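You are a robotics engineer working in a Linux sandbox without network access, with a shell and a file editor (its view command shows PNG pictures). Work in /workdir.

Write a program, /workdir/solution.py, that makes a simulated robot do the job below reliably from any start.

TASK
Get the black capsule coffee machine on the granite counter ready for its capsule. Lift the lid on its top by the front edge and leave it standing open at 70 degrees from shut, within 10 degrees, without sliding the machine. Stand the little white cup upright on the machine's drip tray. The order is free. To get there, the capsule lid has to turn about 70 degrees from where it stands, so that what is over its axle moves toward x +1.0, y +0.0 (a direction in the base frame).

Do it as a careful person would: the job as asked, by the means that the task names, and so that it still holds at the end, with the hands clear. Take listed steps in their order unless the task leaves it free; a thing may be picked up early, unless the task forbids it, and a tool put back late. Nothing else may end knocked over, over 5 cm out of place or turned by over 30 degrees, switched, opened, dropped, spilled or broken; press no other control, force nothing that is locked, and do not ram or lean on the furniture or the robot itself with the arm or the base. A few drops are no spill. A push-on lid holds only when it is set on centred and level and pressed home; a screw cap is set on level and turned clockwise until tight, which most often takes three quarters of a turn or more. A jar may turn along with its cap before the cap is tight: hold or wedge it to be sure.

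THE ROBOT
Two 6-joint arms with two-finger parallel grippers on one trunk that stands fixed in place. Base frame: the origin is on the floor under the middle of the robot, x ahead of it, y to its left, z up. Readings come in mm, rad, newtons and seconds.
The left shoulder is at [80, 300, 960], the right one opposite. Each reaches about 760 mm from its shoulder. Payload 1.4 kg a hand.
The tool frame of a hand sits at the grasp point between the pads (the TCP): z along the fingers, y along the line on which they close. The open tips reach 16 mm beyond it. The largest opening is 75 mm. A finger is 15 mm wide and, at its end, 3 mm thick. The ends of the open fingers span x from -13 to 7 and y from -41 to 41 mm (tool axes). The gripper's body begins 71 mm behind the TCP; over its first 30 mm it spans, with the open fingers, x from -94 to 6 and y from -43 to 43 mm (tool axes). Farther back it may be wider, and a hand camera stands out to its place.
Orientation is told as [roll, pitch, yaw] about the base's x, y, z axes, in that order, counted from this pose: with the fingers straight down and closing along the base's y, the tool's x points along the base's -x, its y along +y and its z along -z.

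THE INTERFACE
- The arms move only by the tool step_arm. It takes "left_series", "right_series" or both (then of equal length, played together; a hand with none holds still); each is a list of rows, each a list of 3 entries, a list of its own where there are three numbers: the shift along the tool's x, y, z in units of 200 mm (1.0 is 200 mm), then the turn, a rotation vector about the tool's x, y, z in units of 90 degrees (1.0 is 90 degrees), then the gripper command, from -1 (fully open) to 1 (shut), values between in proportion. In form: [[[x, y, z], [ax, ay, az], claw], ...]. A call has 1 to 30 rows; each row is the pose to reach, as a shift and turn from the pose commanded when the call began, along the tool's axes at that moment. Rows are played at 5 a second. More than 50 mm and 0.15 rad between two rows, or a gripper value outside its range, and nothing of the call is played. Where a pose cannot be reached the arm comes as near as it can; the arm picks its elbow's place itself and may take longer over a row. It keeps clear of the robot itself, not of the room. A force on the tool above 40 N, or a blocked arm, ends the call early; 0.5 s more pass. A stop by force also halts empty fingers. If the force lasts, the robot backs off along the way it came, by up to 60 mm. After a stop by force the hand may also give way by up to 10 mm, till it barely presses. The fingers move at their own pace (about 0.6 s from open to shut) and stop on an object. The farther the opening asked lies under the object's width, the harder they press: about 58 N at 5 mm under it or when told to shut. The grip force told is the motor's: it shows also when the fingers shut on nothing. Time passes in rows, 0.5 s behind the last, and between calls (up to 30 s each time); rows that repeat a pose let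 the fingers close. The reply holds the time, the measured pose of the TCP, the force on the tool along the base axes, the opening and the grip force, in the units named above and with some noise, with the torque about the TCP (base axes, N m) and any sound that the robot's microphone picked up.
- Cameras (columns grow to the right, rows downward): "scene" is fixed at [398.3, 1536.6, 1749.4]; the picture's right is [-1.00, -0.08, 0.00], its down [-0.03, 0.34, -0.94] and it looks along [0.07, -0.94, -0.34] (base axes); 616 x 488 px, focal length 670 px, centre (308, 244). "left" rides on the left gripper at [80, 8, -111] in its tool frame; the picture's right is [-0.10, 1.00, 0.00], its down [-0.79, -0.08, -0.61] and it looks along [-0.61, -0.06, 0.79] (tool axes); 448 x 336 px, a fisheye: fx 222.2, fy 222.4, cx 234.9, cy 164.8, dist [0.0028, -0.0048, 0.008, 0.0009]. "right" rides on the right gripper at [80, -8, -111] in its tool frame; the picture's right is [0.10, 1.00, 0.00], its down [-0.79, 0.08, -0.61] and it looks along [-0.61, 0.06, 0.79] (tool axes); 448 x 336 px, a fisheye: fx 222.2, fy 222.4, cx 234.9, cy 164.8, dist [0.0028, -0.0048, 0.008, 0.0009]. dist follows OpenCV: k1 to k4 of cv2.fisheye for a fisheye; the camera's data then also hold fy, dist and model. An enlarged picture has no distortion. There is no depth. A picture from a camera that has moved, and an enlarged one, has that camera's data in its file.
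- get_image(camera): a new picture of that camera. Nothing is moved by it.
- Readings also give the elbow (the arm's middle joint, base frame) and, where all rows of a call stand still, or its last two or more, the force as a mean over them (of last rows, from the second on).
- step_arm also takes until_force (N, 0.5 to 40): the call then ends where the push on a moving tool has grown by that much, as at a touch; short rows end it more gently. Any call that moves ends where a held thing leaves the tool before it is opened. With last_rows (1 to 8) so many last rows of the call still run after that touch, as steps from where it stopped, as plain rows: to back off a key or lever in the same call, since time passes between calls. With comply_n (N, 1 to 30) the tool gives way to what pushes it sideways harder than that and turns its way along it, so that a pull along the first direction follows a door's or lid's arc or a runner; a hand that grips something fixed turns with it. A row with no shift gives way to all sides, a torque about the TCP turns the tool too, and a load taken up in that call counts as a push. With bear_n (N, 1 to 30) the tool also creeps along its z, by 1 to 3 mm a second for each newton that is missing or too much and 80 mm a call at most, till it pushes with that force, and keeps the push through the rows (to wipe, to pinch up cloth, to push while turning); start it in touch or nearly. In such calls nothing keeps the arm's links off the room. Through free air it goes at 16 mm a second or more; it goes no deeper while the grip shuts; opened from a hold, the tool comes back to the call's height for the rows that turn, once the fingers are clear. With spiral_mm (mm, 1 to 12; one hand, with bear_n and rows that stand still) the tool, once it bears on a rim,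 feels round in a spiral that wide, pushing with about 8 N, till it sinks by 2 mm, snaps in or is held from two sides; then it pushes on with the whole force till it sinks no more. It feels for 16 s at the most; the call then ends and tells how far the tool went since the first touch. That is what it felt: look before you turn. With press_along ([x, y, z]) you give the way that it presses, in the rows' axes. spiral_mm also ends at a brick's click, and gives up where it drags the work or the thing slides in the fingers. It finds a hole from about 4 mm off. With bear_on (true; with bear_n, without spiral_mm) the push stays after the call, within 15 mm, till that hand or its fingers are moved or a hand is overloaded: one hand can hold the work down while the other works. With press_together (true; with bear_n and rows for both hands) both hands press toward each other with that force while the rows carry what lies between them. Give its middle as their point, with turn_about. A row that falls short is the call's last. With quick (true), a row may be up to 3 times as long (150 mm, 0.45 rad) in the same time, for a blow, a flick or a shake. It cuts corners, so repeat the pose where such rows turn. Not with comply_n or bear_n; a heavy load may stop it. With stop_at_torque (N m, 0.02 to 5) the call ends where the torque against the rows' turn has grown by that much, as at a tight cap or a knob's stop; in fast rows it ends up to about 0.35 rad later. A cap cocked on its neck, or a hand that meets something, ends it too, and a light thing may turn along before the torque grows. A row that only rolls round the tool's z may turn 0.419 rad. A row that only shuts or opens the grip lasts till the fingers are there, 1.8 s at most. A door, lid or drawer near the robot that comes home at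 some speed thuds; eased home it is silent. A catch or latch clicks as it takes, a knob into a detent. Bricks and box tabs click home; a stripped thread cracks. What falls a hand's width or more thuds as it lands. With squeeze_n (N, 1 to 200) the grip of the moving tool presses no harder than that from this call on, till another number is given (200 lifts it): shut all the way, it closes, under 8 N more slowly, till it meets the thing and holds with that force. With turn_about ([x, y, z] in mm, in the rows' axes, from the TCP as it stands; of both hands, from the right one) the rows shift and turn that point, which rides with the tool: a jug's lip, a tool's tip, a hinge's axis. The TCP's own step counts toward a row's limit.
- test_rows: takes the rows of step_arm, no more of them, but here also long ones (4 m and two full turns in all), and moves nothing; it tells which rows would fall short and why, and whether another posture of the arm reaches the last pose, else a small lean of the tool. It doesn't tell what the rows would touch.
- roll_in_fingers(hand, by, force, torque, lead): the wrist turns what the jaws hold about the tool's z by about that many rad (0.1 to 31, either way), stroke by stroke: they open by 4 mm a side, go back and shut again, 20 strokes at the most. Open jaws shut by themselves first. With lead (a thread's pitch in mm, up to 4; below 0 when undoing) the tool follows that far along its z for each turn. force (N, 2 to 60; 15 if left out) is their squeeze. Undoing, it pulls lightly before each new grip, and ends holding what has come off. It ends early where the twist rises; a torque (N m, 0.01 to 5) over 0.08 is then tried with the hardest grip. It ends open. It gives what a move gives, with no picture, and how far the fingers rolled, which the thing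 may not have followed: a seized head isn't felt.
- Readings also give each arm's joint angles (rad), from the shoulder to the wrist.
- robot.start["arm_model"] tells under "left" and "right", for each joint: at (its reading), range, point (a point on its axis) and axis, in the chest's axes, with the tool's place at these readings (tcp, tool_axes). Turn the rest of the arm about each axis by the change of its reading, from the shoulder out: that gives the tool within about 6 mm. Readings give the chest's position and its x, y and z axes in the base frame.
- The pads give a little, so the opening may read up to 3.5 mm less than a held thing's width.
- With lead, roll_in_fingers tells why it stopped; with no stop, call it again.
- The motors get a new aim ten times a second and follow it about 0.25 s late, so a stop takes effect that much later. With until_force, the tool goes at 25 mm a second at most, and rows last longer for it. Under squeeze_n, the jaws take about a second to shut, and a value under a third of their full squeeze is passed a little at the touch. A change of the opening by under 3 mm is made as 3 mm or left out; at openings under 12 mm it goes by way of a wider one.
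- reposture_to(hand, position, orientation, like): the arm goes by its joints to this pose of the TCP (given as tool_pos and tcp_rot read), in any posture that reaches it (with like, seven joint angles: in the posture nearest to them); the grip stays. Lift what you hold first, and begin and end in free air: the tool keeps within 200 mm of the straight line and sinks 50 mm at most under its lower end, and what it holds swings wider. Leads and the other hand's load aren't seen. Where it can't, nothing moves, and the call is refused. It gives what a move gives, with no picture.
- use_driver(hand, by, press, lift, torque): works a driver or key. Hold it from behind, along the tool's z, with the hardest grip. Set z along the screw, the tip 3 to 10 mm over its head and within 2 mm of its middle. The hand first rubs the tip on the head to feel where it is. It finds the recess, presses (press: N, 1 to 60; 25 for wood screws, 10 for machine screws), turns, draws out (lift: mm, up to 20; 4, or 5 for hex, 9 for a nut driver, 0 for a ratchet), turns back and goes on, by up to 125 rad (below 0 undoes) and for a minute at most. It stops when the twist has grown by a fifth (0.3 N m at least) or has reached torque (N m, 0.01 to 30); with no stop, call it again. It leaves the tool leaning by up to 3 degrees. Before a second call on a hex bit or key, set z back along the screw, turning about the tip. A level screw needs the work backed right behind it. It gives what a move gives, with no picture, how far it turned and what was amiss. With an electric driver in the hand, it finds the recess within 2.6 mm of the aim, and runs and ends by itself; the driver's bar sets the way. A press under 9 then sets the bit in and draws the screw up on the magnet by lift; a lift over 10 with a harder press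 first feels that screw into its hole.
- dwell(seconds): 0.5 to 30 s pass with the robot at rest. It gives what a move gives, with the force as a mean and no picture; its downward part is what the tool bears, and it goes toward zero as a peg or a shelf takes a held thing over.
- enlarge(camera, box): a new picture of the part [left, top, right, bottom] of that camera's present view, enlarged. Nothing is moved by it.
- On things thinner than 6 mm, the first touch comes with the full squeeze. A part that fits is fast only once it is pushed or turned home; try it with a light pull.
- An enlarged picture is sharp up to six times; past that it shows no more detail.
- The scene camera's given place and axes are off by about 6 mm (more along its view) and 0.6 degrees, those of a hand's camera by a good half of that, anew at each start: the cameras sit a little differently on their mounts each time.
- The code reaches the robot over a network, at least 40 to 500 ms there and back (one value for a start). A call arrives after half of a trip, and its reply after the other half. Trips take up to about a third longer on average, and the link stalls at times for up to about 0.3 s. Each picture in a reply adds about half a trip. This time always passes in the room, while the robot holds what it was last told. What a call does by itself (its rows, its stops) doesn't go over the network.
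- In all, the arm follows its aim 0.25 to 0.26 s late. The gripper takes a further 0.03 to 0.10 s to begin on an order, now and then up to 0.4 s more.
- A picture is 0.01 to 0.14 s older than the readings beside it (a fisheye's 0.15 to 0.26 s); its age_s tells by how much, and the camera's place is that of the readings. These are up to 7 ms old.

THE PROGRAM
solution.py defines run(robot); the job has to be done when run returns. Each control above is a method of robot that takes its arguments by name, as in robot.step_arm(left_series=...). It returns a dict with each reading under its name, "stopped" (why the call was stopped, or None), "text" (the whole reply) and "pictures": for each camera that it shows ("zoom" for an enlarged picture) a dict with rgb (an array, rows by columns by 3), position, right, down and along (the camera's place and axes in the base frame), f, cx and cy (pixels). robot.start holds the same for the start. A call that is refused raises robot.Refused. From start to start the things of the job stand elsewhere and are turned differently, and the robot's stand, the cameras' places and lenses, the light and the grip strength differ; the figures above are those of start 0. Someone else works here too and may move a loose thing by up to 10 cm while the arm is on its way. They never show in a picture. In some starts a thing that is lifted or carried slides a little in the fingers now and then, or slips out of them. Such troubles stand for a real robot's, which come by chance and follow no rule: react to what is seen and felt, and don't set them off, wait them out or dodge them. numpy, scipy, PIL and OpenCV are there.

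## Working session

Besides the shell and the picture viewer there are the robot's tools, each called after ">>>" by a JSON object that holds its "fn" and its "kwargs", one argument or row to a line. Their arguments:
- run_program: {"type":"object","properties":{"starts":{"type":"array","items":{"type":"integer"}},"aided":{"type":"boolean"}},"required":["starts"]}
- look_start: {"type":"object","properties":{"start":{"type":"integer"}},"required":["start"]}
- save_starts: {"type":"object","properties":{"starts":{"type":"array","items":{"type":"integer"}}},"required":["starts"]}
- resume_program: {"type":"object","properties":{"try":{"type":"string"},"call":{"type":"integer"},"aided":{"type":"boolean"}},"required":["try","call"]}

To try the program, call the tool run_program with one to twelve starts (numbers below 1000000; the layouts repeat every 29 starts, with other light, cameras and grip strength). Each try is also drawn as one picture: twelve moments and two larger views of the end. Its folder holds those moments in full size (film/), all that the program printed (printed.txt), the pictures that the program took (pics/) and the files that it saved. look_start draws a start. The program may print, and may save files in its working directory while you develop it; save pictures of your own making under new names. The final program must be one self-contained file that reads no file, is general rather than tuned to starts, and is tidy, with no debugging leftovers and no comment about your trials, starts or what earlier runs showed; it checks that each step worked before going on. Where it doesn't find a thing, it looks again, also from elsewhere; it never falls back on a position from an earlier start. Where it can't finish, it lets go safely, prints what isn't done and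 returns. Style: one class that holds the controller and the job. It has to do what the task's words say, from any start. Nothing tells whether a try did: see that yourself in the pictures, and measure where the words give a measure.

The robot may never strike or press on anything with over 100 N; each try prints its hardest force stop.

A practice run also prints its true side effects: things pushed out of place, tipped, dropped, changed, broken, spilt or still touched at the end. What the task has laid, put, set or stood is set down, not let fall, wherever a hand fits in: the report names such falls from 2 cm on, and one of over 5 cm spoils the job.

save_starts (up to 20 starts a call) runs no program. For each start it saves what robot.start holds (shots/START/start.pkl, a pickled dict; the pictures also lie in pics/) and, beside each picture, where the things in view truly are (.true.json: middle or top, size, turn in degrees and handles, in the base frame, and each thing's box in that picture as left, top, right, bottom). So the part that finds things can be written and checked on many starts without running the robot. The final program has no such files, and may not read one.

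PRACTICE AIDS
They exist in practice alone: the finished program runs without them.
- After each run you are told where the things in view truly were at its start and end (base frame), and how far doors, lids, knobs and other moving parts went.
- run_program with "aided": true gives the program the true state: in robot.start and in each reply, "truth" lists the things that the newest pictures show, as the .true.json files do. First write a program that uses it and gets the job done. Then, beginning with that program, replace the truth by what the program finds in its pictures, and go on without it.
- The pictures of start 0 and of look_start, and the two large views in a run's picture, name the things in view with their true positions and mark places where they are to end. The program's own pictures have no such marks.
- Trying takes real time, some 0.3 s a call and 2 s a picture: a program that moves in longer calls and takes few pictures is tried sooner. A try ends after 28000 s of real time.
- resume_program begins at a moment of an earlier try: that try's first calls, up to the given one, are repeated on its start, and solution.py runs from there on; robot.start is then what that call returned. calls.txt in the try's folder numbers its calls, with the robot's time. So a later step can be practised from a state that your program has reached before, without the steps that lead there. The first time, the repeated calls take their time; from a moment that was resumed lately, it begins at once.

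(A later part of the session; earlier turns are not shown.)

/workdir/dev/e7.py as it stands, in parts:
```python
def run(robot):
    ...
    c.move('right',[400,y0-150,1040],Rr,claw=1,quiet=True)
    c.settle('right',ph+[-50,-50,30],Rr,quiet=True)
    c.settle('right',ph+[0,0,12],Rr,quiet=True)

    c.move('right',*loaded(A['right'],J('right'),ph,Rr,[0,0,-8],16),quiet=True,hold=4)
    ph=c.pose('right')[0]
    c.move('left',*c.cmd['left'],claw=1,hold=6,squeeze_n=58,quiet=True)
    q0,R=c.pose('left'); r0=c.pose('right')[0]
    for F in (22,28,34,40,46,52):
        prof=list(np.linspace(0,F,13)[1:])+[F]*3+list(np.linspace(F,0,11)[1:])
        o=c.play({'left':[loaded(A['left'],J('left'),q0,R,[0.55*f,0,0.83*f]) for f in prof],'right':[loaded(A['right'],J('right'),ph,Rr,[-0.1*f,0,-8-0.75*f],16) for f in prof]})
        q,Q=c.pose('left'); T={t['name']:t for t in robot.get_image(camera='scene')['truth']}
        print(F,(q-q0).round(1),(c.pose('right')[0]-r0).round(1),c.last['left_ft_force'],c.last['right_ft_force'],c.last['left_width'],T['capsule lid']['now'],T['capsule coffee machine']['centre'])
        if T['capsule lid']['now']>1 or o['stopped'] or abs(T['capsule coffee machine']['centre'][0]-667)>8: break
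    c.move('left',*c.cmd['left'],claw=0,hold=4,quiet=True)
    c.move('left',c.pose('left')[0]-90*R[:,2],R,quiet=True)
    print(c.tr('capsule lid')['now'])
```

View /workdir/v/m1.png

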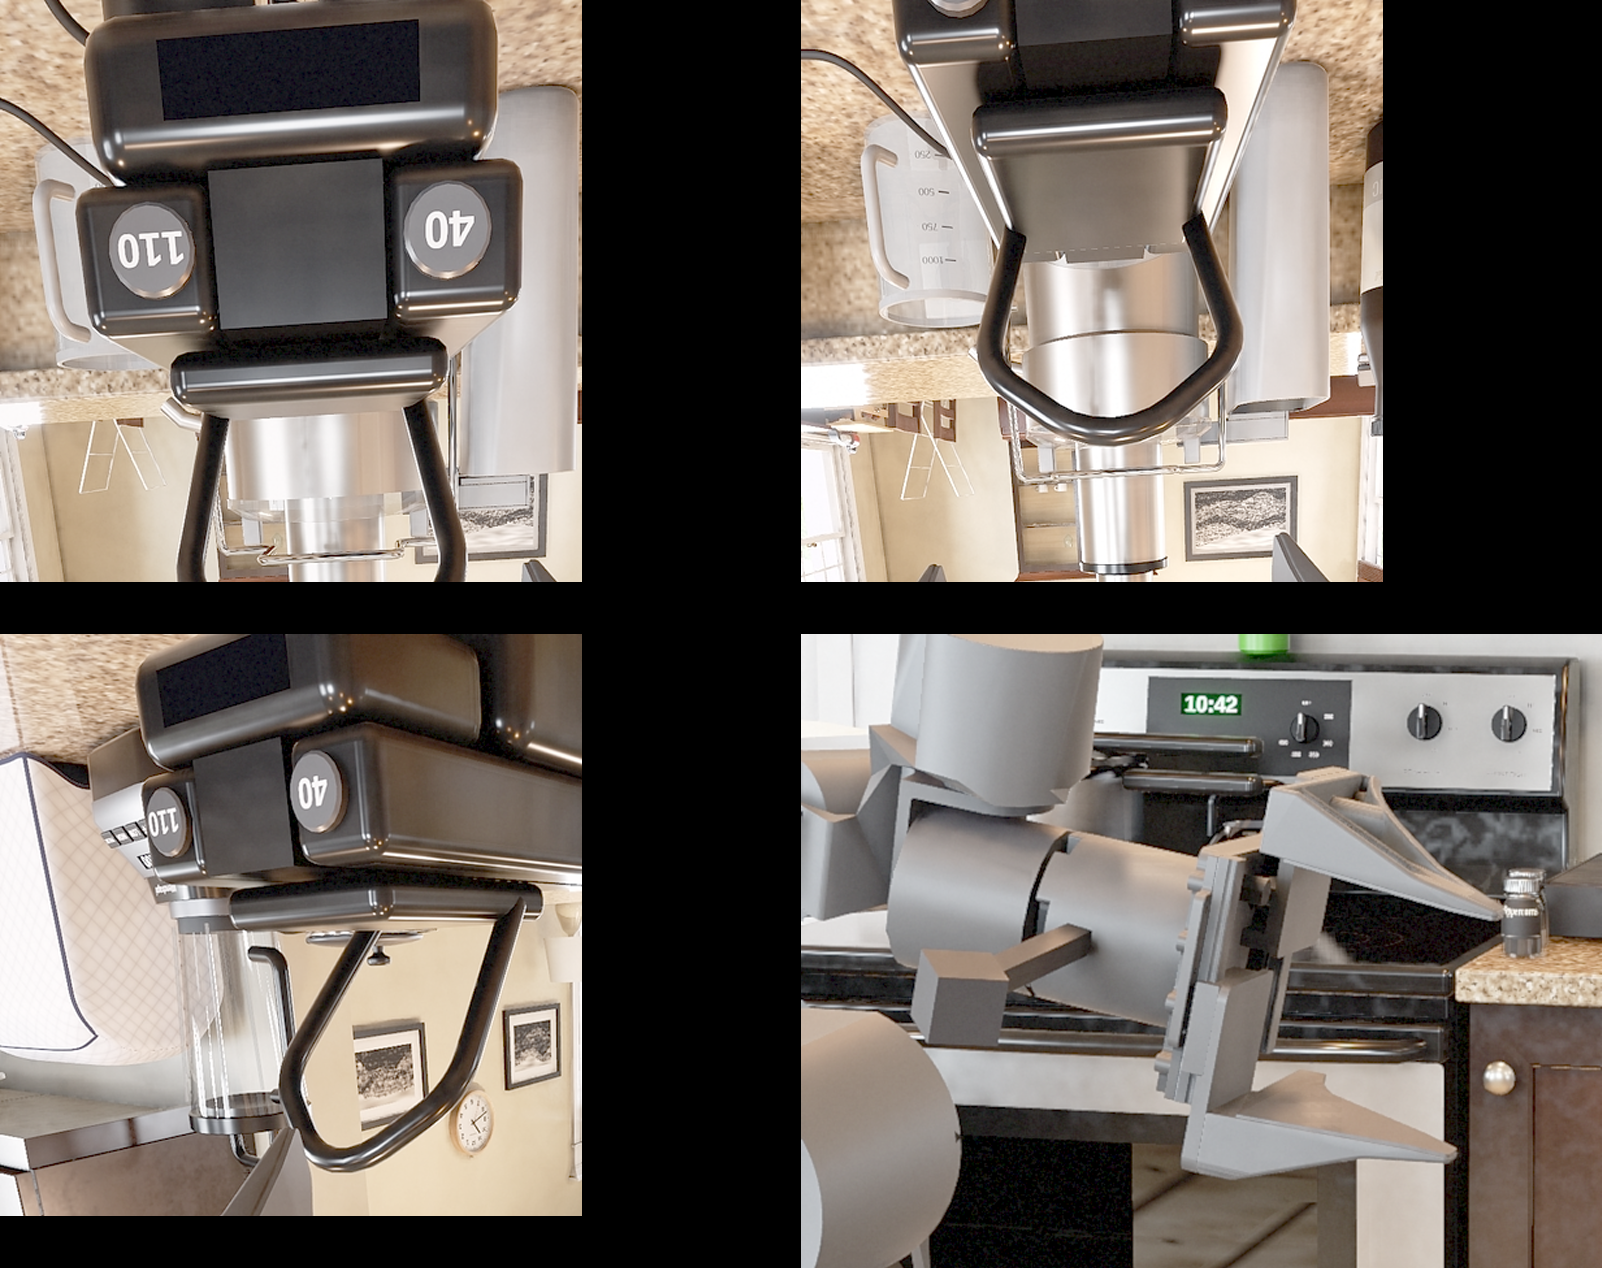

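View /workdir/v/m2.png

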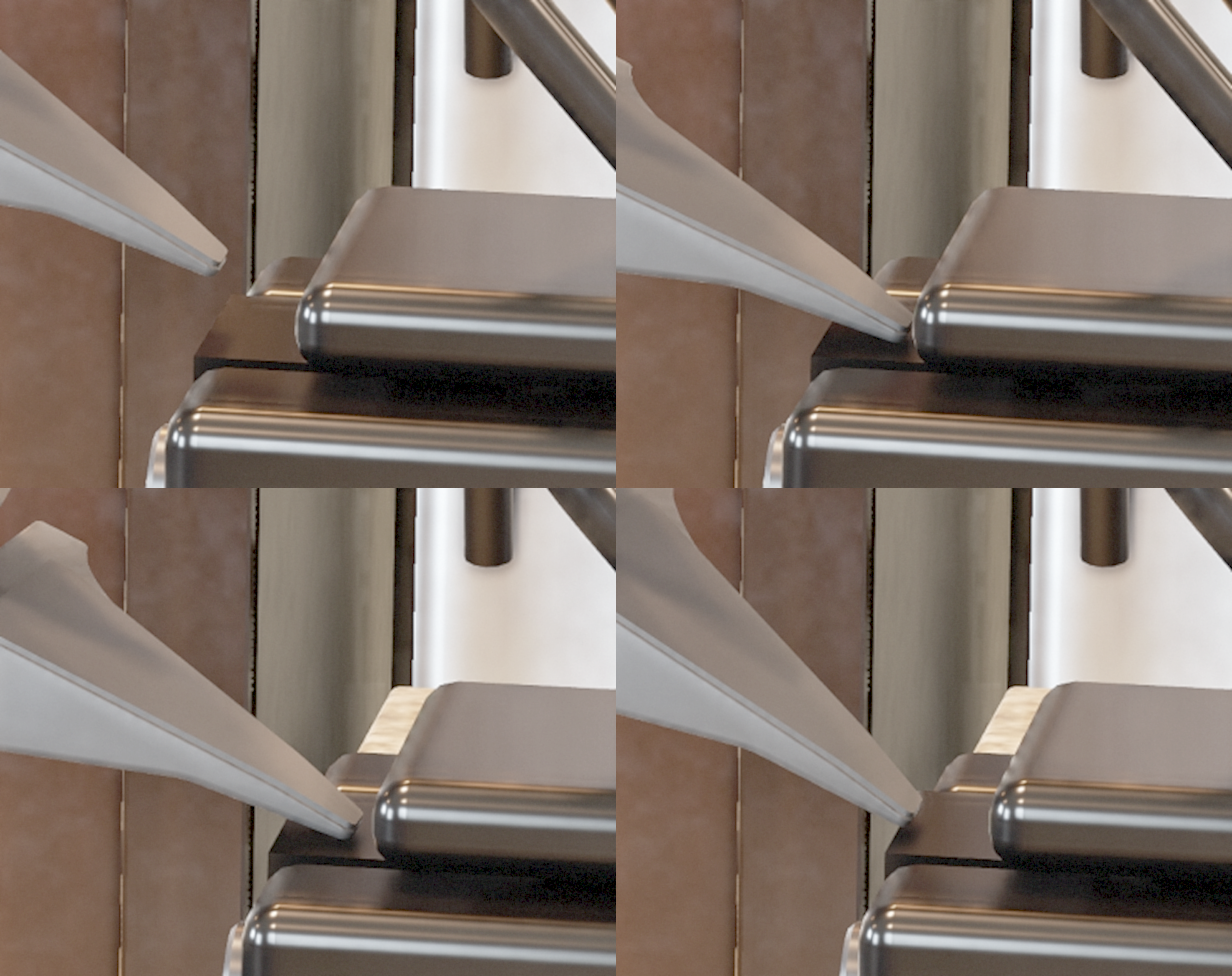

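```bash
cd /workdir; for r in 007_start1 008_start1 013_start0 013_start2 014_start2; do echo == $r; cut -c1-190 runs/$r/printed.txt | tail -24; done
```

```text
== 007_start1
left t 1.5 to [ 370.  297. 1000.] err [-0.4 -0.9 -5.5] [-0.4  0.9 -0.5] F [-0.1, -0.2, -1.9] w 75.0 []
right t 3.1 to [ 370. -300. 1000.] err [-0.1 -0.9 -5.9] [-0.4  0.8  0.5] F [-2.5, 0.1, -3.3] w 75.0 []
left t 5.3 to [ 420.  160. 1170.] err [ 0.2  0.1 -4.7] [ 0.3  1.1 -0.1] F [4.4, -1.4, 5.5] w 75.0 []
left settle [ 490.  112. 1228.] [[-0.4, -0.5, -3.0], [-0.6, -0.2, 1.6], [-0.4, 0.5, 1.4], [-0.4, 0.4, 1.3]] [-0.2 -0.2  0.1] [-0.1, 1.2, -1.0]
left settle [ 562.  100. 1222.] [[2.9, 0.7, 2.4], [-0.4, -0.4, -2.5], [-0.7, -0.1, -1.4], [-0.6, -0.3, -1.9], [-0.8, 0.0, 0.5]] [ 0.   0.  -0.1] [2.2, -0.9, 2.2]
left t 24.5 to [ 563.  100. 1219.] err [-0.6 -1.   2.5] [-0.   0.1 -0.2] F [0.9, -0.4, 1.5] w 11.8 []
3 pos [ 563.2   99.3 1220.7] lag [5.1 0.6 2.9] [-7.2, 3.1, -4.7] 11.8 0.0 [667.0, 100.0, 1017.0] []
6 pos [ 564.6   98.6 1221.1] lag [9.1 1.3 7.2] [-12.5, 4.3, -4.5] 12.0 0.0 [667.0, 99.0, 1018.0] []
9 pos [ 567.8   96.3 1221.1] lag [11.5  3.6 11.7] [-17.1, 4.8, -6.6] 12.1 0.1 [669.0, 98.0, 1018.0] []
12 pos [ 574.5   93.9 1221.4] lag [10.6  6.  15.5] [-11.1, 1.6, -3.3] 12.0 0.0 [676.0, 96.0, 1017.0] []
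15 pos [ 581.8   92.8 1221.6] lag [ 9.3  7.1 19.1] [-12.1, 3.4, -5.8] 12.0 0.0 [683.0, 94.0, 1017.0] []
18 pos [ 587.3   92.1 1221.9] lag [10.1  7.8 22.3] [-12.7, 1.8, -7.0] 12.0 0.0 [688.0, 93.0, 1017.0] []
21 pos [ 593.5   91.2 1221.9] lag [10.3  8.7 25.5] [-13.2, 2.4, -6.1] 12.0 0.0 [694.0, 92.0, 1017.0] []
24 pos [ 600.    89.9 1222.2] lag [10.3 10.  28.1] [-13.3, 3.2, -8.2] 12.0 0.0 [701.0, 91.0, 1018.0] []
27 pos [ 605.9   89.5 1222.3] lag [11.1 10.4 30.4] [-17.4, 4.2, -10.2] 12.0 0.1 [707.0, 90.0, 1018.0] []
30 pos [ 613.4   89.2 1222.3] lag [10.4 10.7 32.6] [-15.0, 2.6, -9.5] 12.0 0.1 [714.0, 89.0, 1018.0] []
33 pos [ 619.8   88.7 1222.7] lag [11.  11.2 34. ] [-16.2, 3.6, -8.5] 12.0 0.1 [720.0, 88.0, 1018.0] []
36 pos [ 626.4   89.3 1222.7] lag [11.4 10.6 35.4] [-16.4, 3.7, -8.0] 12.0 0.1 [727.0, 88.0, 1018.0] []
39 pos [ 634.2   89.4 1222.7] lag [10.6 10.5 36.4] [-14.9, 2.5, -8.4] 12.0 0.1 [735.0, 87.0, 1018.0] []
42 pos [ 641.5   88.8 1222.9] lag [10.4 11.1 36.9] [-15.1, 2.7, -7.8] 12.0 0.1 [742.0, 86.0, 1018.0] []
left t 48.5 to [ 652.  100. 1260.] err [ -6.6  -9.6 -26.4] [ 1.2  5.8 -2.3] F [-7.2, 1.0, -4.2] w 38.1 []
left t 50.3 to [ 480.  110. 1265.] err [ 3.4 -0.3  2.9] [-0.2 -0.6 -0. ] F [5.4, -2.7, 4.7] w 38.0 []
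-0.0
-0.0
== 008_start1
left t 18.9 to [ 569.  100. 1226.] err [-3.  -0.6 -5.4] [-0.6  1.4 -0. ] F [-4.5, 0.8, 0.1] w 12.7 []
0 pos [ 566.3   99.5 1220.8] lag [ 3.   0.6 12.9] [-0.2  2.4 -0. ] [-7.5, 1.9, -2.6] [-0.4, -0.02, 0.23] 12.6 0.0 [667.0, 100.0, 1017.0] 0 [] [0.349, 0.117, 0.0, 1.58, 0.005, 1.744, 1.604]
1 pos [ 566.7   99.3 1221.2] lag [ 2.6  0.8 20.5] [ 0.2  3.7 -0. ] [-8.7, 2.0, -3.3] [-0.38, -0.03, 0.19] 12.5 0.0 [667.0, 100.0, 1017.0] 0 [] [0.349, 0.122, 0.0, 1.548, 0.054, 1.742, 1.604]
2 pos [ 566.7   99.2 1221.6] lag [ 2.6  0.9 28.1] [ 0.7  5.1 -0. ] [-8.9, 2.9, -4.3] [-0.34, -0.07, 0.2] 12.5 0.0 [667.0, 100.0, 1017.0] 0 [] [0.349, 0.131, 0.0, 1.513, 0.106, 1.742, 1.604]
3 pos [ 566.5   99.2 1222. ] lag [ 2.8  0.9 35.7] [ 1.2  6.3 -0.1] [-9.4, 3.4, -5.0] [-0.39, -0.06, 0.17] 12.3 0.0 [667.0, 100.0, 1017.0] 0 [] [0.349, 0.14, 0.0, 1.478, 0.155, 1.74, 1.604]
4 pos [ 566.6   99.1 1222.4] lag [ 2.7  1.  43.3] [ 1.6  7.7 -0.1] [-9.7, 2.1, -6.0] [-0.42, -0.1, 0.2] 12.3 0.0 [667.0, 100.0, 1017.0] 0 [] [0.349, 0.15, 0.0, 1.442, 0.208, 1.74, 1.604]
5 pos [ 567.    99.2 1222.7] lag [ 2.3  0.9 51. ] [ 2.1  9.1 -0.1] [-10.3, 2.5, -6.8] [-0.41, -0.05, 0.2] 12.3 0.0 [667.0, 100.0, 1017.0] 0 [] [0.349, 0.162, 0.0, 1.4, 0.26, 1.738, 1.604]
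6 pos [ 567.2   99.1 1223. ] lag [ 2.1  1.  58.7] [ 2.7 10.3 -0.1] [-11.1, 3.7, -7.6] [-0.47, -0.07, 0.2] 12.3 0.0 [667.0, 100.0, 1017.0] 0 [] [0.349, 0.176, 0.0, 1.358, 0.312, 1.738, 1.604]
7 pos [ 567.1   98.6 1223.3] lag [ 2.2  1.5 66.4] [ 3.2 11.6 -0.2] [-10.5, 4.2, -9.8] [-0.47, -0.05, 0.24] 12.3 0.1 [667.0, 100.0, 1018.0] 0 [] [0.349, 0.192, 0.0, 1.314, 0.367, 1.738, 1.602
8 pos [ 567.3   98.5 1223.6] lag [ 2.   1.6 74.1] [ 3.9 13.1 -0.2] [-9.7, 3.2, -9.9] [-0.51, -0.05, 0.24] 12.3 0.1 [667.0, 100.0, 1018.0] 0 [] [0.349, 0.209, 0.0, 1.267, 0.422, 1.737, 1.599]
9 pos [ 567.4   98.6 1224. ] lag [ 1.9  1.5 81.7] [ 4.4 14.3 -0.4] [-11.0, 4.3, -10.1] [-0.46, -0.1, 0.23] 12.3 0.1 [667.0, 100.0, 1018.0] 0 [] [0.347, 0.227, 0.0, 1.22, 0.475, 1.735, 1.597]
10 pos [ 567.7   98.7 1224.3] lag [ 1.6  1.4 89.4] [ 5.1 15.6 -0.4] [-10.7, 3.8, -10.4] [-0.48, -0.06, 0.22] 12.5 0.1 [667.0, 100.0, 1018.0] 0 [] [0.347, 0.248, 0.0, 1.166, 0.532, 1.735, 1.5
11 pos [ 568.1   98.3 1224.9] lag [ 1.2  1.8 96.8] [ 5.6 16.9 -0.4] [-11.0, 3.8, -12.2] [-0.49, -0.02, 0.2] 12.5 0.1 [667.0, 100.0, 1018.0] 0 [] [0.347, 0.272, 0.0, 1.108, 0.59, 1.735, 1.592
12 pos [ 569.5   97.9 1226.6] lag [ -0.2   2.2 103.1] [ 6.2 18.  -0.5] [-10.8, 4.5, -14.5] [-0.5, -0.02, 0.18] 12.6 0.1 [667.0, 100.0, 1018.0] 0 [] [0.349, 0.302, 0.0, 1.044, 0.648, 1.735, 1
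13 pos [ 570.9   97.7 1227.9] lag [ -1.6   2.4 109.8] [ 6.5 19.  -0.5] [-9.0, 3.5, -15.0] [-0.52, -0.07, 0.2] 12.6 0.1 [668.0, 100.0, 1019.0] 1 [] [0.347, 0.333, 0.0, 0.97, 0.707, 1.735, 1.5
14 pos [ 572.    96.9 1229.4] lag [ -2.7   3.2 116.3] [ 7.1 20.2 -0.5] [-9.9, 3.2, -17.1] [-0.5, -0.03, 0.19] 12.6 0.1 [668.0, 99.0, 1020.0] 1 [] [0.347, 0.372, 0.0, 0.887, 0.773, 1.735, 1.5
15 pos [ 574.    96.4 1231.2] lag [ -4.7   3.7 122.5] [ 7.5 21.1 -0.5] [-10.6, 5.2, -18.8] [-0.54, -0.08, 0.21] 12.6 0.1 [669.0, 99.0, 1021.0] 1 [] [0.347, 0.414, 0.0, 0.799, 0.838, 1.735, 1
left t 52.0 to [ 574.   96. 1231.] err [ -6.5   3.  -10.1] [ 1.   3.9 -0.2] F [-4.5, 1.9, 2.2] w 11.8 []
left t 54.0 to [ 574.   96. 1231.] err [-1.5  0.6  0.5] [-0.2  0.6 -0.2] F [-2.3, 0.2, -0.5] w 37.8 []
left t 55.4 to [ 480.  110. 1245.] err [3.6 0.3 3.1] [-0.4 -0.5 -0.3] F [5.3, -1.1, 3.2] w 37.8 []
-0.0
-0.0
== 013_start0
4 [0.1 1.2 1.9] [-0.4  0.6 -0.2] [-4.4, 0.8, -6.2] [2.8, 0.7, 8.4] 0.0 [667.0, 100.0, 1017.0] [45, 87]
7 [0.4 1.8 3.1] [-1.3  0.8 -0.7] [-8.2, 1.1, -10.5] [1.4, -0.5, 8.8] 0.1 [667.0, 100.0, 1017.0] [79, 88]
10 [0.7 2.2 3.3] [-3.   1.7 -0.6] [-7.4, -0.9, -7.1] [1.4, -0.6, 7.0] 0.1 [667.0, 100.0, 1017.0] [93, 89]
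13 [0.7 2.3 3.6] [-4.   2.  -0.7] [-4.6, -0.3, -6.6] [2.3, -0.8, 8.1] 0.1 [667.0, 100.0, 1017.0] [95, 90]
16 [0.8 2.7 3.4] [-6.   3.9 -0.4] [-11.9, -0.1, -10.7] [5.7, 0.5, 7.8] 0.1 [667.0, 100.0, 1017.0] [97, 92]
19 [1.1 3.  3.3] [-10.6   6.1  -0.7] [-12.2, -0.1, -9.8] [4.3, -0.5, 8.3] 0.1 [667.0, 100.0, 1017.0] [100, 92]
22 [1.6 3.4 3.2] [-14.6   8.8  -0.5] [-13.6, -0.6, -11.1] [7.2, 1.7, 8.4] 0.1 [667.0, 100.0, 1017.0] [102, 93]
25 [2.2 3.6 3.3] [-15.4   9.2  -0.8] [-15.2, 0.5, -11.1] [4.5, 0.4, 8.3] 0.1 [667.0, 100.0, 1017.0] [105, 92]
28 [2.9 4.2 3.4] [-15.8   9.6  -0.8] [-16.1, -2.0, -11.7] [4.6, 0.2, 8.2] 0.1 [668.0, 100.0, 1017.0] [108, 92]
31 [3.8 4.9 3.3] [-16.2   9.9  -1.2] [-19.3, 0.6, -12.9] [4.0, 0.8, 7.4] 0.1 [669.0, 100.0, 1017.0] [111, 92]
34 [5.2 5.6 3.2] [-16.7  10.3  -0.7] [-15.3, -1.9, -10.8] [4.6, 0.9, 8.6] 0.1 [670.0, 101.0, 1018.0] [114, 92]
-0.0
== 013_start2
4 [0.1 1.2 2. ] [-1.2  0.  -1. ] [-4.0, -0.6, -4.5] [-0.6, -0.9, 8.1] 0.0 [667.0, 100.0, 1017.0] [44, 94]
7 [-0.2  1.4  3.4] [-1.7  0.3 -0.8] [-4.0, -0.5, -7.9] [3.5, 0.6, 8.1] 0.0 [667.0, 100.0, 1017.0] [78, 95]
  TEXT ['stops so far: 1', 'stopped in row 1 (left hand): the arm was blocked; the commanded pose is now the measured one']
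10 [-0.5  0.2  0.6] [3.2 3.2 9.6] [-0.7, 0.1, 0.1] [-0.4, 0.1, 0.5] -0.0 [667.0, 100.0, 1017.0] [0, 0]
  TEXT ['stops so far: 1']
  TEXT ['stops so far: 1']
  TEXT ['stops so far: 1']
-0.0
== 014_start2
one call 29.2 [ 3.4  2.  17.3] [-6.6, -3.2, -0.3] 0 [-0.002 -0.001 -0.     0.    -0.001 -0.001]
dwell 31.8 [ 0.7 -0.1 12.5] [-6.9, -4.2, -0.5] 6 [-0.002 -0.001  0.002 -0.031 -0.007  0.003]
until
  TEXT ['stopped in row 30 (right hand): the arm was blocked (hand on something outside); the commanded pose is now the measured one']
until 42.0 [ 3.3  1.2 15.6] [-7.7, -4.4, -0.1] 0 [-0.     0.001  0.    -0.001  0.     0.001]
dwell 44.6 [ 1.2 -0.  12.6] [-6.5, -3.8, -0.9] 4 [-0.002  0.001  0.002 -0.022 -0.004  0.003]
fast
Traceback (most recent call last):
  File "solution.py", line 138, in run
    print(name); c.move('right',ph+[0,0,5],Rr,quiet=True); ramp(fs,**kw); rep(name)
                                                           ~~~~^^^^^^^^^
  File "solution.py", line 130, in ramp
    o=c.upd(robot.step_arm(right_series=rows,**kw)); c.cmd['right']=c.pose('right') if o['stopped'] else (p,R); return o
            ~~~~~~~~~~~~~~^^^^^^^^^^^^^^^^^^^^^^^^
Refused: row 1 steps farther than a row can; nothing moved
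```

View /workdir/runs/015_start2/film.png

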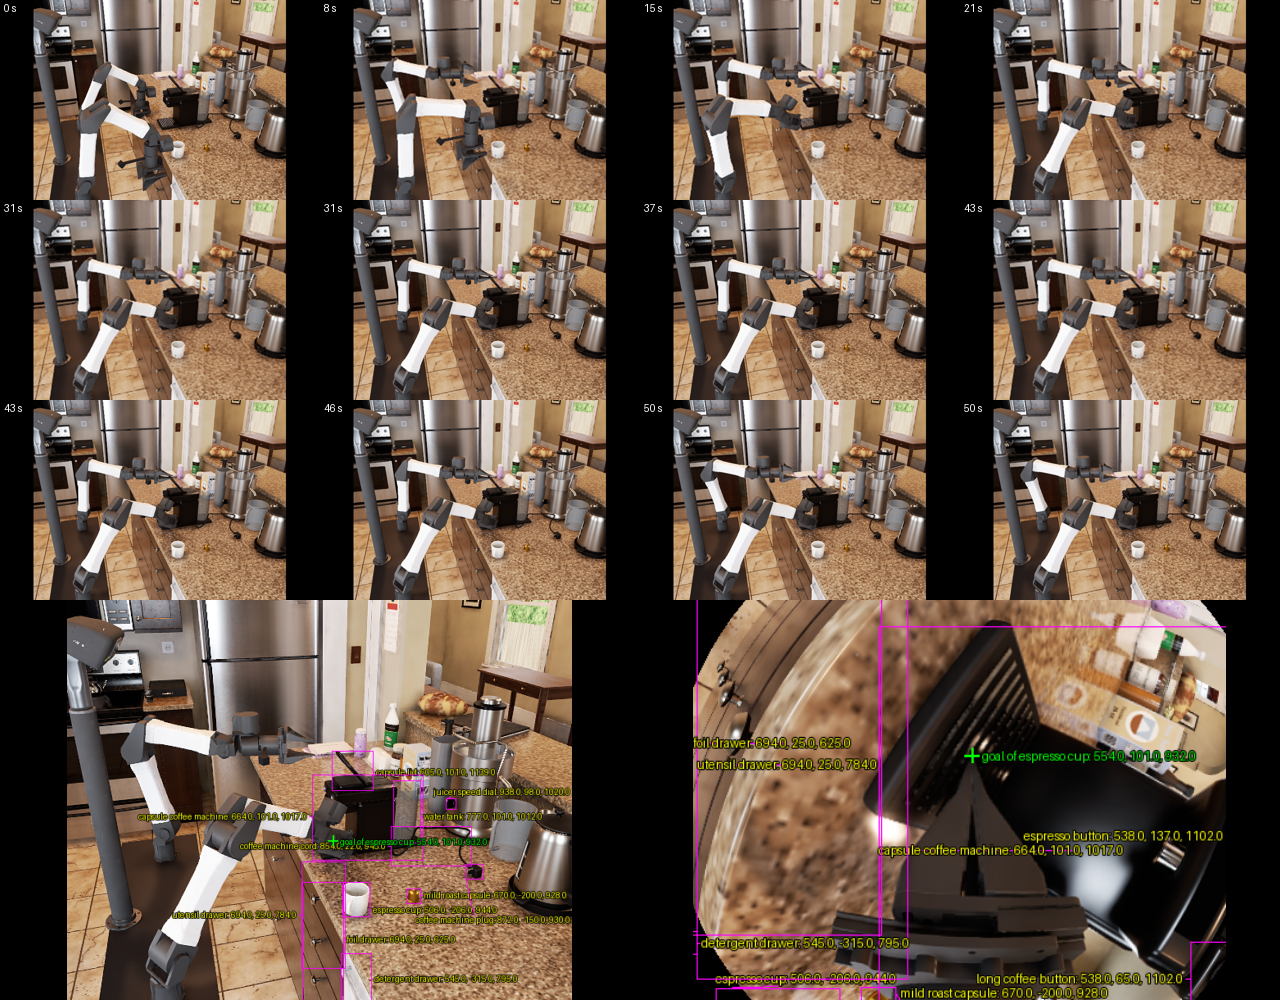

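```bash
cd /workdir; python3 - <<'E'
import json,glob,collections
N=collections.OrderedDict()
for f in sorted(glob.glob('shots/*/pics/*.true.json'))+sorted(glob.glob('runs/*/pics/*.true.json')):
    for t in json.load(open(f))['things']:
        N.setdefault(t['name'],t)
for k,t in N.items():
    c=t.get('centre',t.get('top'))
    if abs(c[0]-667)<260 and abs(c[1]-100)<400 and c[2]>900: print({a:b for a,b in t.items() if a!='box'})
print(list(N))
E
```

```text
{'name': 'capsule lid', 'centre': [608.0, 100.0, 1139.0], 'handles': [[564.0, 100.0, 1222.0]], 'moves': 'turns', 'axis': [0.0, 1.0, 0.0], 'pivot': [662.0, 100.0, 1127.0], 'now': -0.0, 'shut_open': [0.0, 75.0]}
{'name': 'espresso cup', 'centre': [510.0, -213.0, 944.0], 'size': [91.0, 66.0, 58.0], 'yaw': -179.0, 'tilt': 0, 'foot_top_z': [915.0, 973.0], 'handles': [[470.0, -214.0, 946.0]]}
{'name': 'coffee machine drip tray', 'top': [557.0, 100.0, 932.0], 'size': [90.0, 90.0], 'yaw': -90.0}
{'name': 'mild roast capsule', 'centre': [670.0, -200.0, 928.0], 'size': [35.0, 35.0, 27.0], 'yaw': 0.0, 'tilt': 0, 'foot_top_z': [915.0, 942.0]}
{'name': 'capsule coffee machine', 'centre': [667.0, 100.0, 1017.0], 'size': [120.0, 323.0, 205.0], 'yaw': -90.0, 'tilt': 0, 'foot_top_z': [915.0, 1120.0]}
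{'name': 'water tank', 'centre': [780.0, 100.0, 1012.0], 'size': [88.0, 84.0, 170.0], 'yaw': -90.0, 'tilt': 0, 'foot_top_z': [927.0, 1097.0]}
{'name': 'espresso button', 'centre': [541.0, 136.0, 1102.0], 'handles': [[539.0, 136.0, 1102.0]], 'moves': 'slides', 'axis': [1.0, 0.0, 0.0], 'now': -0.0, 'shut_open': [0.0, 2.0]}
{'name': 'long coffee button', 'centre': [541.0, 64.0, 1102.0], 'handles': [[539.0, 64.0, 1102.0]], 'moves': 'slides', 'axis': [1.0, 0.0, 0.0], 'now': -0.0, 'shut_open': [0.0, 2.0]}
['capsule lid', 'espresso cup', 'coffee machine drip tray', 'detergent drawer', 'washer program dial', 'mild roast capsule', 'washer hot wash button', 'capsule coffee machine', 'washer fast spin button', 'utensil drawer', 'washer extra rinse button', 'water tank', 'espresso button', 'long coffee button', 'washer power button', 'washer start button', 'foil drawer', 'washer door']
```

```bash
cd /workdir; sed -e 's/for F in (22,28,34,40,46,52):/for F in (16,22,27,32,36,40):/' dev/e7.py > dev/e8.py; cat dev/base.py dev/kin.py dev/e8.py > solution.py
```

```text
(no output)
```

>>> {"fn": "run_program", "kwargs": {
  "starts": [0,1,3,4],
  "aided": true
}}

```text
start 0: the program ran to its end; ended at 65 s after 36 calls; force stops 0; side effects: espresso is still touched; picture: runs/016_start0/film.png
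truly, at the start (base frame, mm): capsule lid middle [608.0, 100.0, 1139.0], turned to -0.0 degrees (shut 0.0, open 75.0); espresso cup middle [510.0, -213.0, 944.0], turned -179.0 degrees; coffee machine drip tray top [557.0, 100.0, 932.0], turned -90.0 degrees; detergent drawer middle [545.0, -315.0, 795.0], slid to 0.0 (shut 0.0, open 150.0); washer program dial middle [476.0, -492.0, 805.0], turned to -0.0 degrees (shut 0.0, open 310.0); mild roast capsule middle [670.0, -200.0, 928.0], turned 0.0 degrees; washer hot wash button middle [484.0, -602.0, 772.0], slid to -0.0 (shut 0.0, open 2.0); capsule coffee machine middle [667.0, 100.0, 1017.0], turned -90.0 degrees; washer fast spin button middle [484.0, -650.0, 772.0], slid to -0.0 (shut 0.0, open 2.0); utensil drawer middle [694.0, 25.0, 784.0], slid to 0.0 (shut 0.0, open 440.0); washer extra rinse button middle [484.0, -698.0, 772.0], slid to -0.0 (shut 0.0, open 2.0); water tank middle [780.0, 100.0, 1012.0], turned -90.0 degrees
truly, at the end (base frame, mm): capsule lid middle [608.0, 100.0, 1139.0], turned to -0.0 degrees (shut 0.0, open 75.0); espresso cup middle [510.0, -213.0, 944.0], turned -179.0 degrees; coffee machine drip tray top [558.0, 100.0, 932.0], turned -90.0 degrees; espresso button middle [542.0, 136.0, 1102.0], slid to -0.0 (shut 0.0, open 2.0); capsule coffee machine middle [667.0, 100.0, 1017.0], turned -90.0 degrees; long coffee button middle [542.0, 64.0, 1102.0], slid to -0.0 (shut 0.0, open 2.0); utensil drawer middle [694.0, 25.0, 784.0], slid to 0.0 (shut 0.0, open 440.0); water tank middle [780.0, 100.0, 1012.0], turned -90.0 degrees; mild roast capsule middle [670.0, -200.0, 928.0], turned 0.0 degrees; coffee machine cord middle [854.0, 21.0, 949.0]; foil drawer middle [694.0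, 25.0, 625.0], slid to 0.0 (shut 0.0, open 440.0); coffee machine plug middle [872.0, -150.0, 930.0], turned 95.0 degrees; detergent drawer middle [545.0, -315.0, 795.0], slid to 0.0 (shut 0.0, open 150.0); juicer speed dial middle [938.0, 98.0, 1020.0], turned to 0.0 degrees (shut 0.0, open 100.0)
truly, parts that move: capsule lid turns from 0 (shut) to 75 (open) degrees: -0 at the start, -0 to -0 on the way, -0 at the end; detergent drawer slides from 0 (shut) to 150 (open) mm: 0 at the start, 0 to 0 on the way, 0 at the end; washer program dial turns from 0 (shut) to 310 (open) degrees: -0 at the start, -0 to -0 on the way, -0 at the end; washer hot wash button slides from 0 (shut) to 2 (open) mm: -0 at the start, -0 to -0 on the way, -0 at the end; washer fast spin button slides from 0 (shut) to 2 (open) mm: -0 at the start, -0 to -0 on the way, -0 at the end; utensil drawer slides from 0 (shut) to 440 (open) mm: 0 at the start, 0 to 0 on the way, 0 at the end; washer extra rinse button slides from 0 (shut) to 2 (open) mm: -0 at the start, -0 to -0 on the way, -0 at the end; juicer speed dial turns from 0 (shut) to 100 (open) degrees: 0 at the start, 0 to 0 on the way, 0 at the end
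16 [-0.6 -0.7 -0.1] [-0.2 -1.1 -0.2] [0.2, 0.3, 2.1] [-4.9, -2.0, 3.7] 11.7 -0.0 [667.0, 100.0, 1017.0]
22 [-0.4 -0.2 -0.2] [-1.1 -1.7  0.1] [-2.5, 0.2, 0.5] [4.1, 2.3, 6.3] 11.5 0.0 [667.0, 100.0, 1017.0]
27 [-0.7 -1.2 -0.1] [-2.1 -2.3 -0.1] [3.5, -0.3, 3.7] [-2.9, -2.8, 4.8] 11.5 0.0 [667.0, 100.0, 1017.0]
32 [-0.6 -0.6  0. ] [-3.1 -1.9  0.1] [3.5, -0.7, 3.5] [-5.8, -3.5, 3.3] 11.5 0.0 [667.0, 100.0, 1017.0]
36 [-1.2 -1.7  0.3] [-2.6 -2.7 -0.1] [7.3, -2.2, 5.9] [-7.4, -5.2, 4.2] 11.5 -0.0 [667.0, 100.0, 1017.0]
40 [ 0.   0.1 -0.1] [-2.7 -1.8 -0.2] [-2.4, 0.8, 0.0] [-4.9, -3.2, 4.7] 11.5 0.0 [667.0, 100.0, 1017.0]
-0.0

start 1: the program ran to its end; ended at 72 s after 37 calls; force stops 0; side effects: espresso cup is still touched; picture: runs/016_start1/film.png
truly, at the start (base frame, mm): capsule lid middle [608.0, 100.0, 1139.0], turned to -0.0 degrees (shut 0.0, open 75.0); espresso cup middle [536.0, -39.0, 944.0], turned -93.0 degrees; coffee machine drip tray top [557.0, 100.0, 932.0], turned -90.0 degrees; detergent drawer middle [545.0, -315.0, 795.0], slid to 0.0 (shut 0.0, open 150.0); washer program dial middle [476.0, -492.0, 805.0], turned to -0.0 degrees (shut 0.0, open 310.0); washer hot wash button middle [484.0, -602.0, 772.0], slid to -0.0 (shut 0.0, open 2.0); capsule coffee machine middle [667.0, 100.0, 1017.0], turned -90.0 degrees; washer fast spin button middle [484.0, -650.0, 772.0], slid to -0.0 (shut 0.0, open 2.0); utensil drawer middle [694.0, 25.0, 784.0], slid to 0.0 (shut 0.0, open 440.0); washer extra rinse button middle [484.0, -698.0, 772.0], slid to -0.0 (shut 0.0, open 2.0); water tank middle [780.0, 100.0, 1012.0], turned -90.0 degrees
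truly, at the end (base frame, mm): capsule lid middle [618.0, 112.0, 1139.0], turned to -0.0 degrees (shut 0.0, open 75.0); espresso cup middle [535.0, -40.0, 944.0], turned -92.0 degrees; coffee machine drip tray top [568.0, 115.0, 932.0], turned -94.0 degrees; espresso button middle [554.0, 153.0, 1102.0], slid to -0.0 (shut 0.0, open 2.0); long coffee button middle [549.0, 81.0, 1102.0], slid to -0.0 (shut 0.0, open 2.0); capsule coffee machine middle [677.0, 108.0, 1017.0], turned -94.0 degrees; utensil drawer middle [694.0, 25.0, 784.0], slid to 0.0 (shut 0.0, open 440.0); water tank middle [786.0, 102.0, 1012.0], turned -94.0 degrees; mild roast capsule middle [670.0, -200.0, 928.0], turned 0.0 degrees; coffee machine cord middle [856.0, 22.0, 949.0]; foil drawer middle [694.0, 25.0, 625.0], slid to 0.0 (shut 0.0, open 440.0); juicer speed dial middle [938.0, 98.0, 1020.0], turned to 0.0 degrees (shut 0.0, open 100.0); detergent drawer middle [545.0, -315.0, 795.0], slid to 0.0 (shut 0.0, open 150.0)
truly, parts that move: capsule lid turns from 0 (shut) to 75 (open) degrees: -0 at the start, -0 to -0 on the way, -0 at the end; detergent drawer slides from 0 (shut) to 150 (open) mm: 0 at the start, 0 to 0 on the way, 0 at the end; washer program dial turns from 0 (shut) to 310 (open) degrees: -0 at the start, -0 to -0 on the way, -0 at the end; washer hot wash button slides from 0 (shut) to 2 (open) mm: -0 at the start, -0 to -0 on the way, -0 at the end; washer fast spin button slides from 0 (shut) to 2 (open) mm: -0 at the start, -0 to -0 on the way, -0 at the end; utensil drawer slides from 0 (shut) to 440 (open) mm: 0 at the start, 0 to 0 on the way, 0 at the end; washer extra rinse button slides from 0 (shut) to 2 (open) mm: -0 at the start, -0 to -0 on the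 way, -0 at the end; juicer speed dial turns from 0 (shut) to 100 (open) degrees: 0 at the start, 0 to 0 on the way, 0 at the end
16 [ 0.1 -0.2  0.5] [-1.5 -1.6 -1.5] [-3.7, 0.9, -0.5] [-2.0, -1.2, 4.9] 12.0 0.0 [667.0, 100.0, 1017.0]
22 [ 0.1 -0.6  0.6] [-1.4 -2.4 -2.9] [1.4, -0.3, 3.8] [-6.1, -3.3, 4.9] 12.0 0.0 [667.0, 100.0, 1017.0]
27 [0.4 0.5 0.8] [-2.  -2.5 -1.8] [4.7, -1.9, 4.5] [-4.9, -1.6, 3.2] 11.8 -0.0 [668.0, 101.0, 1017.0]
32 [6.1 9.1 0.7] [-2.8 -2.7 -2.1] [2.7, 1.3, 3.5] [0.4, 0.1, 6.5] 11.4 -0.0 [674.0, 106.0, 1017.0]
36 [ 8.5 11.9  1. ] [-3.1 -3.1 -2.2] [4.0, 0.4, 4.0] [-2.3, -1.1, 3.9] 11.4 -0.0 [677.0, 108.0, 1017.0]
-0.0

start 3: the program ran to its end; ended at 67 s after 38 calls; force stops 0; side effects: espresso is still touched; picture: runs/016_start3/film.png
truly, at the start (base frame, mm): capsule lid middle [608.0, 100.0, 1139.0], turned to -0.0 degrees (shut 0.0, open 75.0); espresso cup middle [561.0, -88.0, 944.0], turned -92.0 degrees; coffee machine drip tray top [557.0, 100.0, 932.0], turned -90.0 degrees; detergent drawer middle [545.0, -315.0, 795.0], slid to 0.0 (shut 0.0, open 150.0); washer program dial middle [476.0, -492.0, 805.0], turned to -0.0 degrees (shut 0.0, open 310.0); mild roast capsule middle [670.0, -200.0, 928.0], turned 0.0 degrees; espresso button middle [541.0, 136.0, 1102.0], slid to -0.0 (shut 0.0, open 2.0); washer hot wash button middle [484.0, -602.0, 772.0], slid to -0.0 (shut 0.0, open 2.0); long coffee button middle [541.0, 64.0, 1102.0], slid to -0.0 (shut 0.0, open 2.0); capsule coffee machine middle [667.0, 100.0, 1017.0], turned -90.0 degrees; washer fast spin button middle [484.0, -650.0, 772.0], slid to -0.0 (shut 0.0, open 2.0); utensil drawer middle [694.0, 25.0, 784.0], slid to 0.0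 (shut 0.0, open 440.0); washer extra rinse button middle [484.0, -698.0, 772.0], slid to -0.0 (shut 0.0, open 2.0); water tank middle [780.0, 100.0, 1012.0], turned -90.0 degrees
truly, at the end (base frame, mm): capsule lid middle [608.0, 100.0, 1139.0], turned to -0.0 degrees (shut 0.0, open 75.0); espresso cup middle [564.0, -87.0, 944.0], turned -95.0 degrees; coffee machine drip tray top [557.0, 100.0, 932.0], turned -90.0 degrees; espresso button middle [541.0, 136.0, 1102.0], slid to -0.0 (shut 0.0, open 2.0); capsule coffee machine middle [667.0, 100.0, 1017.0], turned -90.0 degrees; long coffee button middle [541.0, 64.0, 1102.0], slid to -0.0 (shut 0.0, open 2.0); utensil drawer middle [694.0, 25.0, 784.0], slid to 0.0 (shut 0.0, open 440.0); water tank middle [780.0, 100.0, 1012.0], turned -90.0 degrees; coffee machine cord middle [854.0, 21.0, 949.0]; foil drawer middle [694.0, 25.0, 625.0], slid to 0.0 (shut 0.0, open 440.0); coffee machine plug middle [872.0, -150.0, 930.0], turned 98.0 degrees; juicer speed dial middle [938.0, 98.0, 1020.0], turned to 0.0 degrees (shut 0.0, open 100.0); detergent drawer middle [545.0, -315.0, 795.0], slid to 0.0 (shut 0.0, open 150.0)
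truly, parts that move: capsule lid turns from 0 (shut) to 75 (open) degrees: -0 at the start, -0 to -0 on the way, -0 at the end; detergent drawer slides from 0 (shut) to 150 (open) mm: 0 at the start, 0 to 0 on the way, 0 at the end; washer program dial turns from 0 (shut) to 310 (open) degrees: -0 at the start, -0 to -0 on the way, -0 at the end; espresso button slides from 0 (shut) to 2 (open) mm: -0 at the start, -0 to -0 on the way, -0 at the end; washer hot wash button slides from 0 (shut) to 2 (open) mm: -0 at the start, -0 to -0 on the way, -0 at the end; long coffee button slides from 0 (shut) to 2 (open) mm: -0 at the start, -0 to -0 on the way, -0 at the end; washer fast spin button slides from 0 (shut) to 2 (open) mm: -0 at the start, -0 to -0 on the way, -0 at the end; utensil drawer slides from 0 (shut) to 440 (open) mm: 0 at the start, 0 to 0 on the way, 0 at the end
16 [ 0.  -0.6  0.5] [-0.3 -0.4  0.9] [-1.2, 1.3, -0.7] [1.4, 0.3, 5.4] 12.6 0.0 [667.0, 100.0, 1017.0]
22 [ 0.3 -0.3  0.4] [-1.9 -1.   0.5] [-0.4, -0.7, 1.9] [-7.5, -4.5, 3.7] 12.6 0.0 [667.0, 100.0, 1017.0]
27 [ 0.5 -0.1  0.4] [-2.2 -1.4  0.6] [-2.7, -1.1, 0.6] [-3.0, -1.5, 4.3] 12.6 0.0 [667.0, 100.0, 1017.0]
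32 [ 0.3 -0.2  0.6] [-2.4 -1.2  0.6] [-2.0, 0.4, -0.3] [-5.4, -3.7, 4.6] 12.6 0.0 [667.0, 100.0, 1017.0]
36 [ 0.4 -0.5  0.5] [-2.8 -3.4  0.6] [0.7, -0.2, 3.0] [-9.3, -4.3, 3.3] 12.6 0.0 [667.0, 100.0, 1017.0]
40 [0.3 0.3 0.6] [-3.5 -1.7  1. ] [2.2, -0.9, 2.5] [2.4, -0.7, 5.9] 12.6 -0.0 [667.0, 100.0, 1017.0]
-0.0

start 4: the program ran to its end; ended at 67 s after 36 calls; force stops 0; side effects: espresso is still touched; picture: runs/016_start4/film.png
truly, at the start (base frame, mm): capsule lid middle [608.0, 100.0, 1139.0], turned to -0.0 degrees (shut 0.0, open 75.0); espresso cup middle [600.0, -51.0, 944.0], turned -58.0 degrees; coffee machine drip tray top [557.0, 100.0, 932.0], turned -90.0 degrees; detergent drawer middle [545.0, -315.0, 795.0], slid to 0.0 (shut 0.0, open 150.0); washer program dial middle [476.0, -492.0, 805.0], turned to -0.0 degrees (shut 0.0, open 310.0); mild roast capsule middle [670.0, -200.0, 928.0], turned 0.0 degrees; washer hot wash button middle [484.0, -602.0, 772.0], slid to -0.0 (shut 0.0, open 2.0); capsule coffee machine middle [667.0, 100.0, 1017.0], turned -90.0 degrees; washer fast spin button middle [484.0, -650.0, 772.0], slid to -0.0 (shut 0.0, open 2.0); utensil drawer middle [694.0, 25.0, 784.0], slid to 0.0 (shut 0.0, open 440.0); washer extra rinse button middle [484.0, -698.0, 772.0], slid to -0.0 (shut 0.0, open 2.0)
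truly, at the end (base frame, mm): capsule lid middle [602.0, 108.0, 1154.0], turned to 16.2 degrees (shut 0.0, open 75.0); espresso cup middle [612.0, -48.0, 944.0], turned -64.0 degrees; coffee machine drip tray top [546.0, 107.0, 932.0], turned -89.0 degrees; capsule coffee machine middle [655.0, 109.0, 1017.0], turned -89.0 degrees; long coffee button middle [530.0, 71.0, 1102.0], slid to -0.0 (shut 0.0, open 2.0); espresso button middle [529.0, 143.0, 1102.0], slid to -0.0 (shut 0.0, open 2.0); utensil drawer middle [694.0, 25.0, 784.0], slid to 0.0 (shut 0.0, open 440.0); water tank middle [768.0, 111.0, 1012.0], turned -89.0 degrees; mild roast capsule middle [670.0, -200.0, 928.0], turned 0.0 degrees; coffee machine cord middle [851.0, 26.0, 941.0]; foil drawer middle [694.0, 25.0, 625.0], slid to 0.0 (shut 0.0, open 440.0); detergent drawer middle [545.0, -315.0, 795.0], slid to 0.0 (shut 0.0, open 150.0); coffee machine plug middle [872.0, -150.0, 930.0], turned 48.0 degrees; juicer speed dial middle [938.0, 98.0, 1020.0], turned to 0.0 degrees (shut 0.0, open 100.0)
truly, parts that move: capsule lid turns from 0 (shut) to 75 (open) degrees: -0 at the start, -0 to 16.3 on the way, 16.2 at the end; detergent drawer slides from 0 (shut) to 150 (open) mm: 0 at the start, 0 to 0 on the way, 0 at the end; washer program dial turns from 0 (shut) to 310 (open) degrees: -0 at the start, -0 to -0 on the way, -0 at the end; washer hot wash button slides from 0 (shut) to 2 (open) mm: -0 at the start, -0 to -0 on the way, -0 at the end; washer fast spin button slides from 0 (shut) to 2 (open) mm: -0 at the start, -0 to -0 on the way, -0 at the end; utensil drawer slides from 0 (shut) to 440 (open) mm: 0 at the start, 0 to 0 on the way, 0 at the end; washer extra rinse button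 slides from 0 (shut) to 2 (open) mm: -0 at the start, -0 to -0 on the way, -0 at the end; juicer speed dial turns from 0 (shut) to 100 (open) degrees: 0 at the start, 0 to 0 on the way, 0 at the end
16 [-0.8 -1.1 -0.1] [-2.1 -0.7  0.7] [6.7, -0.5, 4.5] [-5.5, -2.8, 4.0] 10.1 -0.0 [667.0, 100.0, 1017.0]
22 [-0.6 -0.9 -0.1] [-2.8 -1.1  0.6] [1.7, 1.2, 2.9] [-3.9, -3.3, 4.5] 10.1 0.0 [667.0, 100.0, 1017.0]
27 [-0.7 -0.8 -0.2] [-1.6 -2.2  0.7] [4.0, -0.7, 4.0] [-1.1, 0.1, 5.4] 10.1 -0.0 [667.0, 100.0, 1017.0]
32 [-0.9 -1.4 -0.4] [-3.1 -2.1  0.4] [0.0, 1.8, 1.3] [-6.4, -4.3, 4.5] 10.1 -0.0 [667.0, 100.0, 1017.0]
36 [-0.8 -1.  -0.1] [-3.7 -2.4  0.6] [2.7, -0.2, 3.7] [-0.8, -1.0, 5.3] 9.8 -0.0 [667.0, 100.0, 1017.0]
  TEXT ['stopped in row 16 (left hand): the held thing left the tool; the commanded pose is now the measured one']
40 [-73.   57.5 244.9] [-11.2  11.1  10. ] [-0.5, 0.2, 0.9] [-5.8, -4.9, 0.6] 0.0 16.3 [655.0, 109.0, 1017.0]
  TEXT ["left hand out of reach, approached as far as the arm can: row 7 (row 7: the arm can't take that pose from this posture; short by 3.0 mm and 0.035 rad)"]
16.2
```

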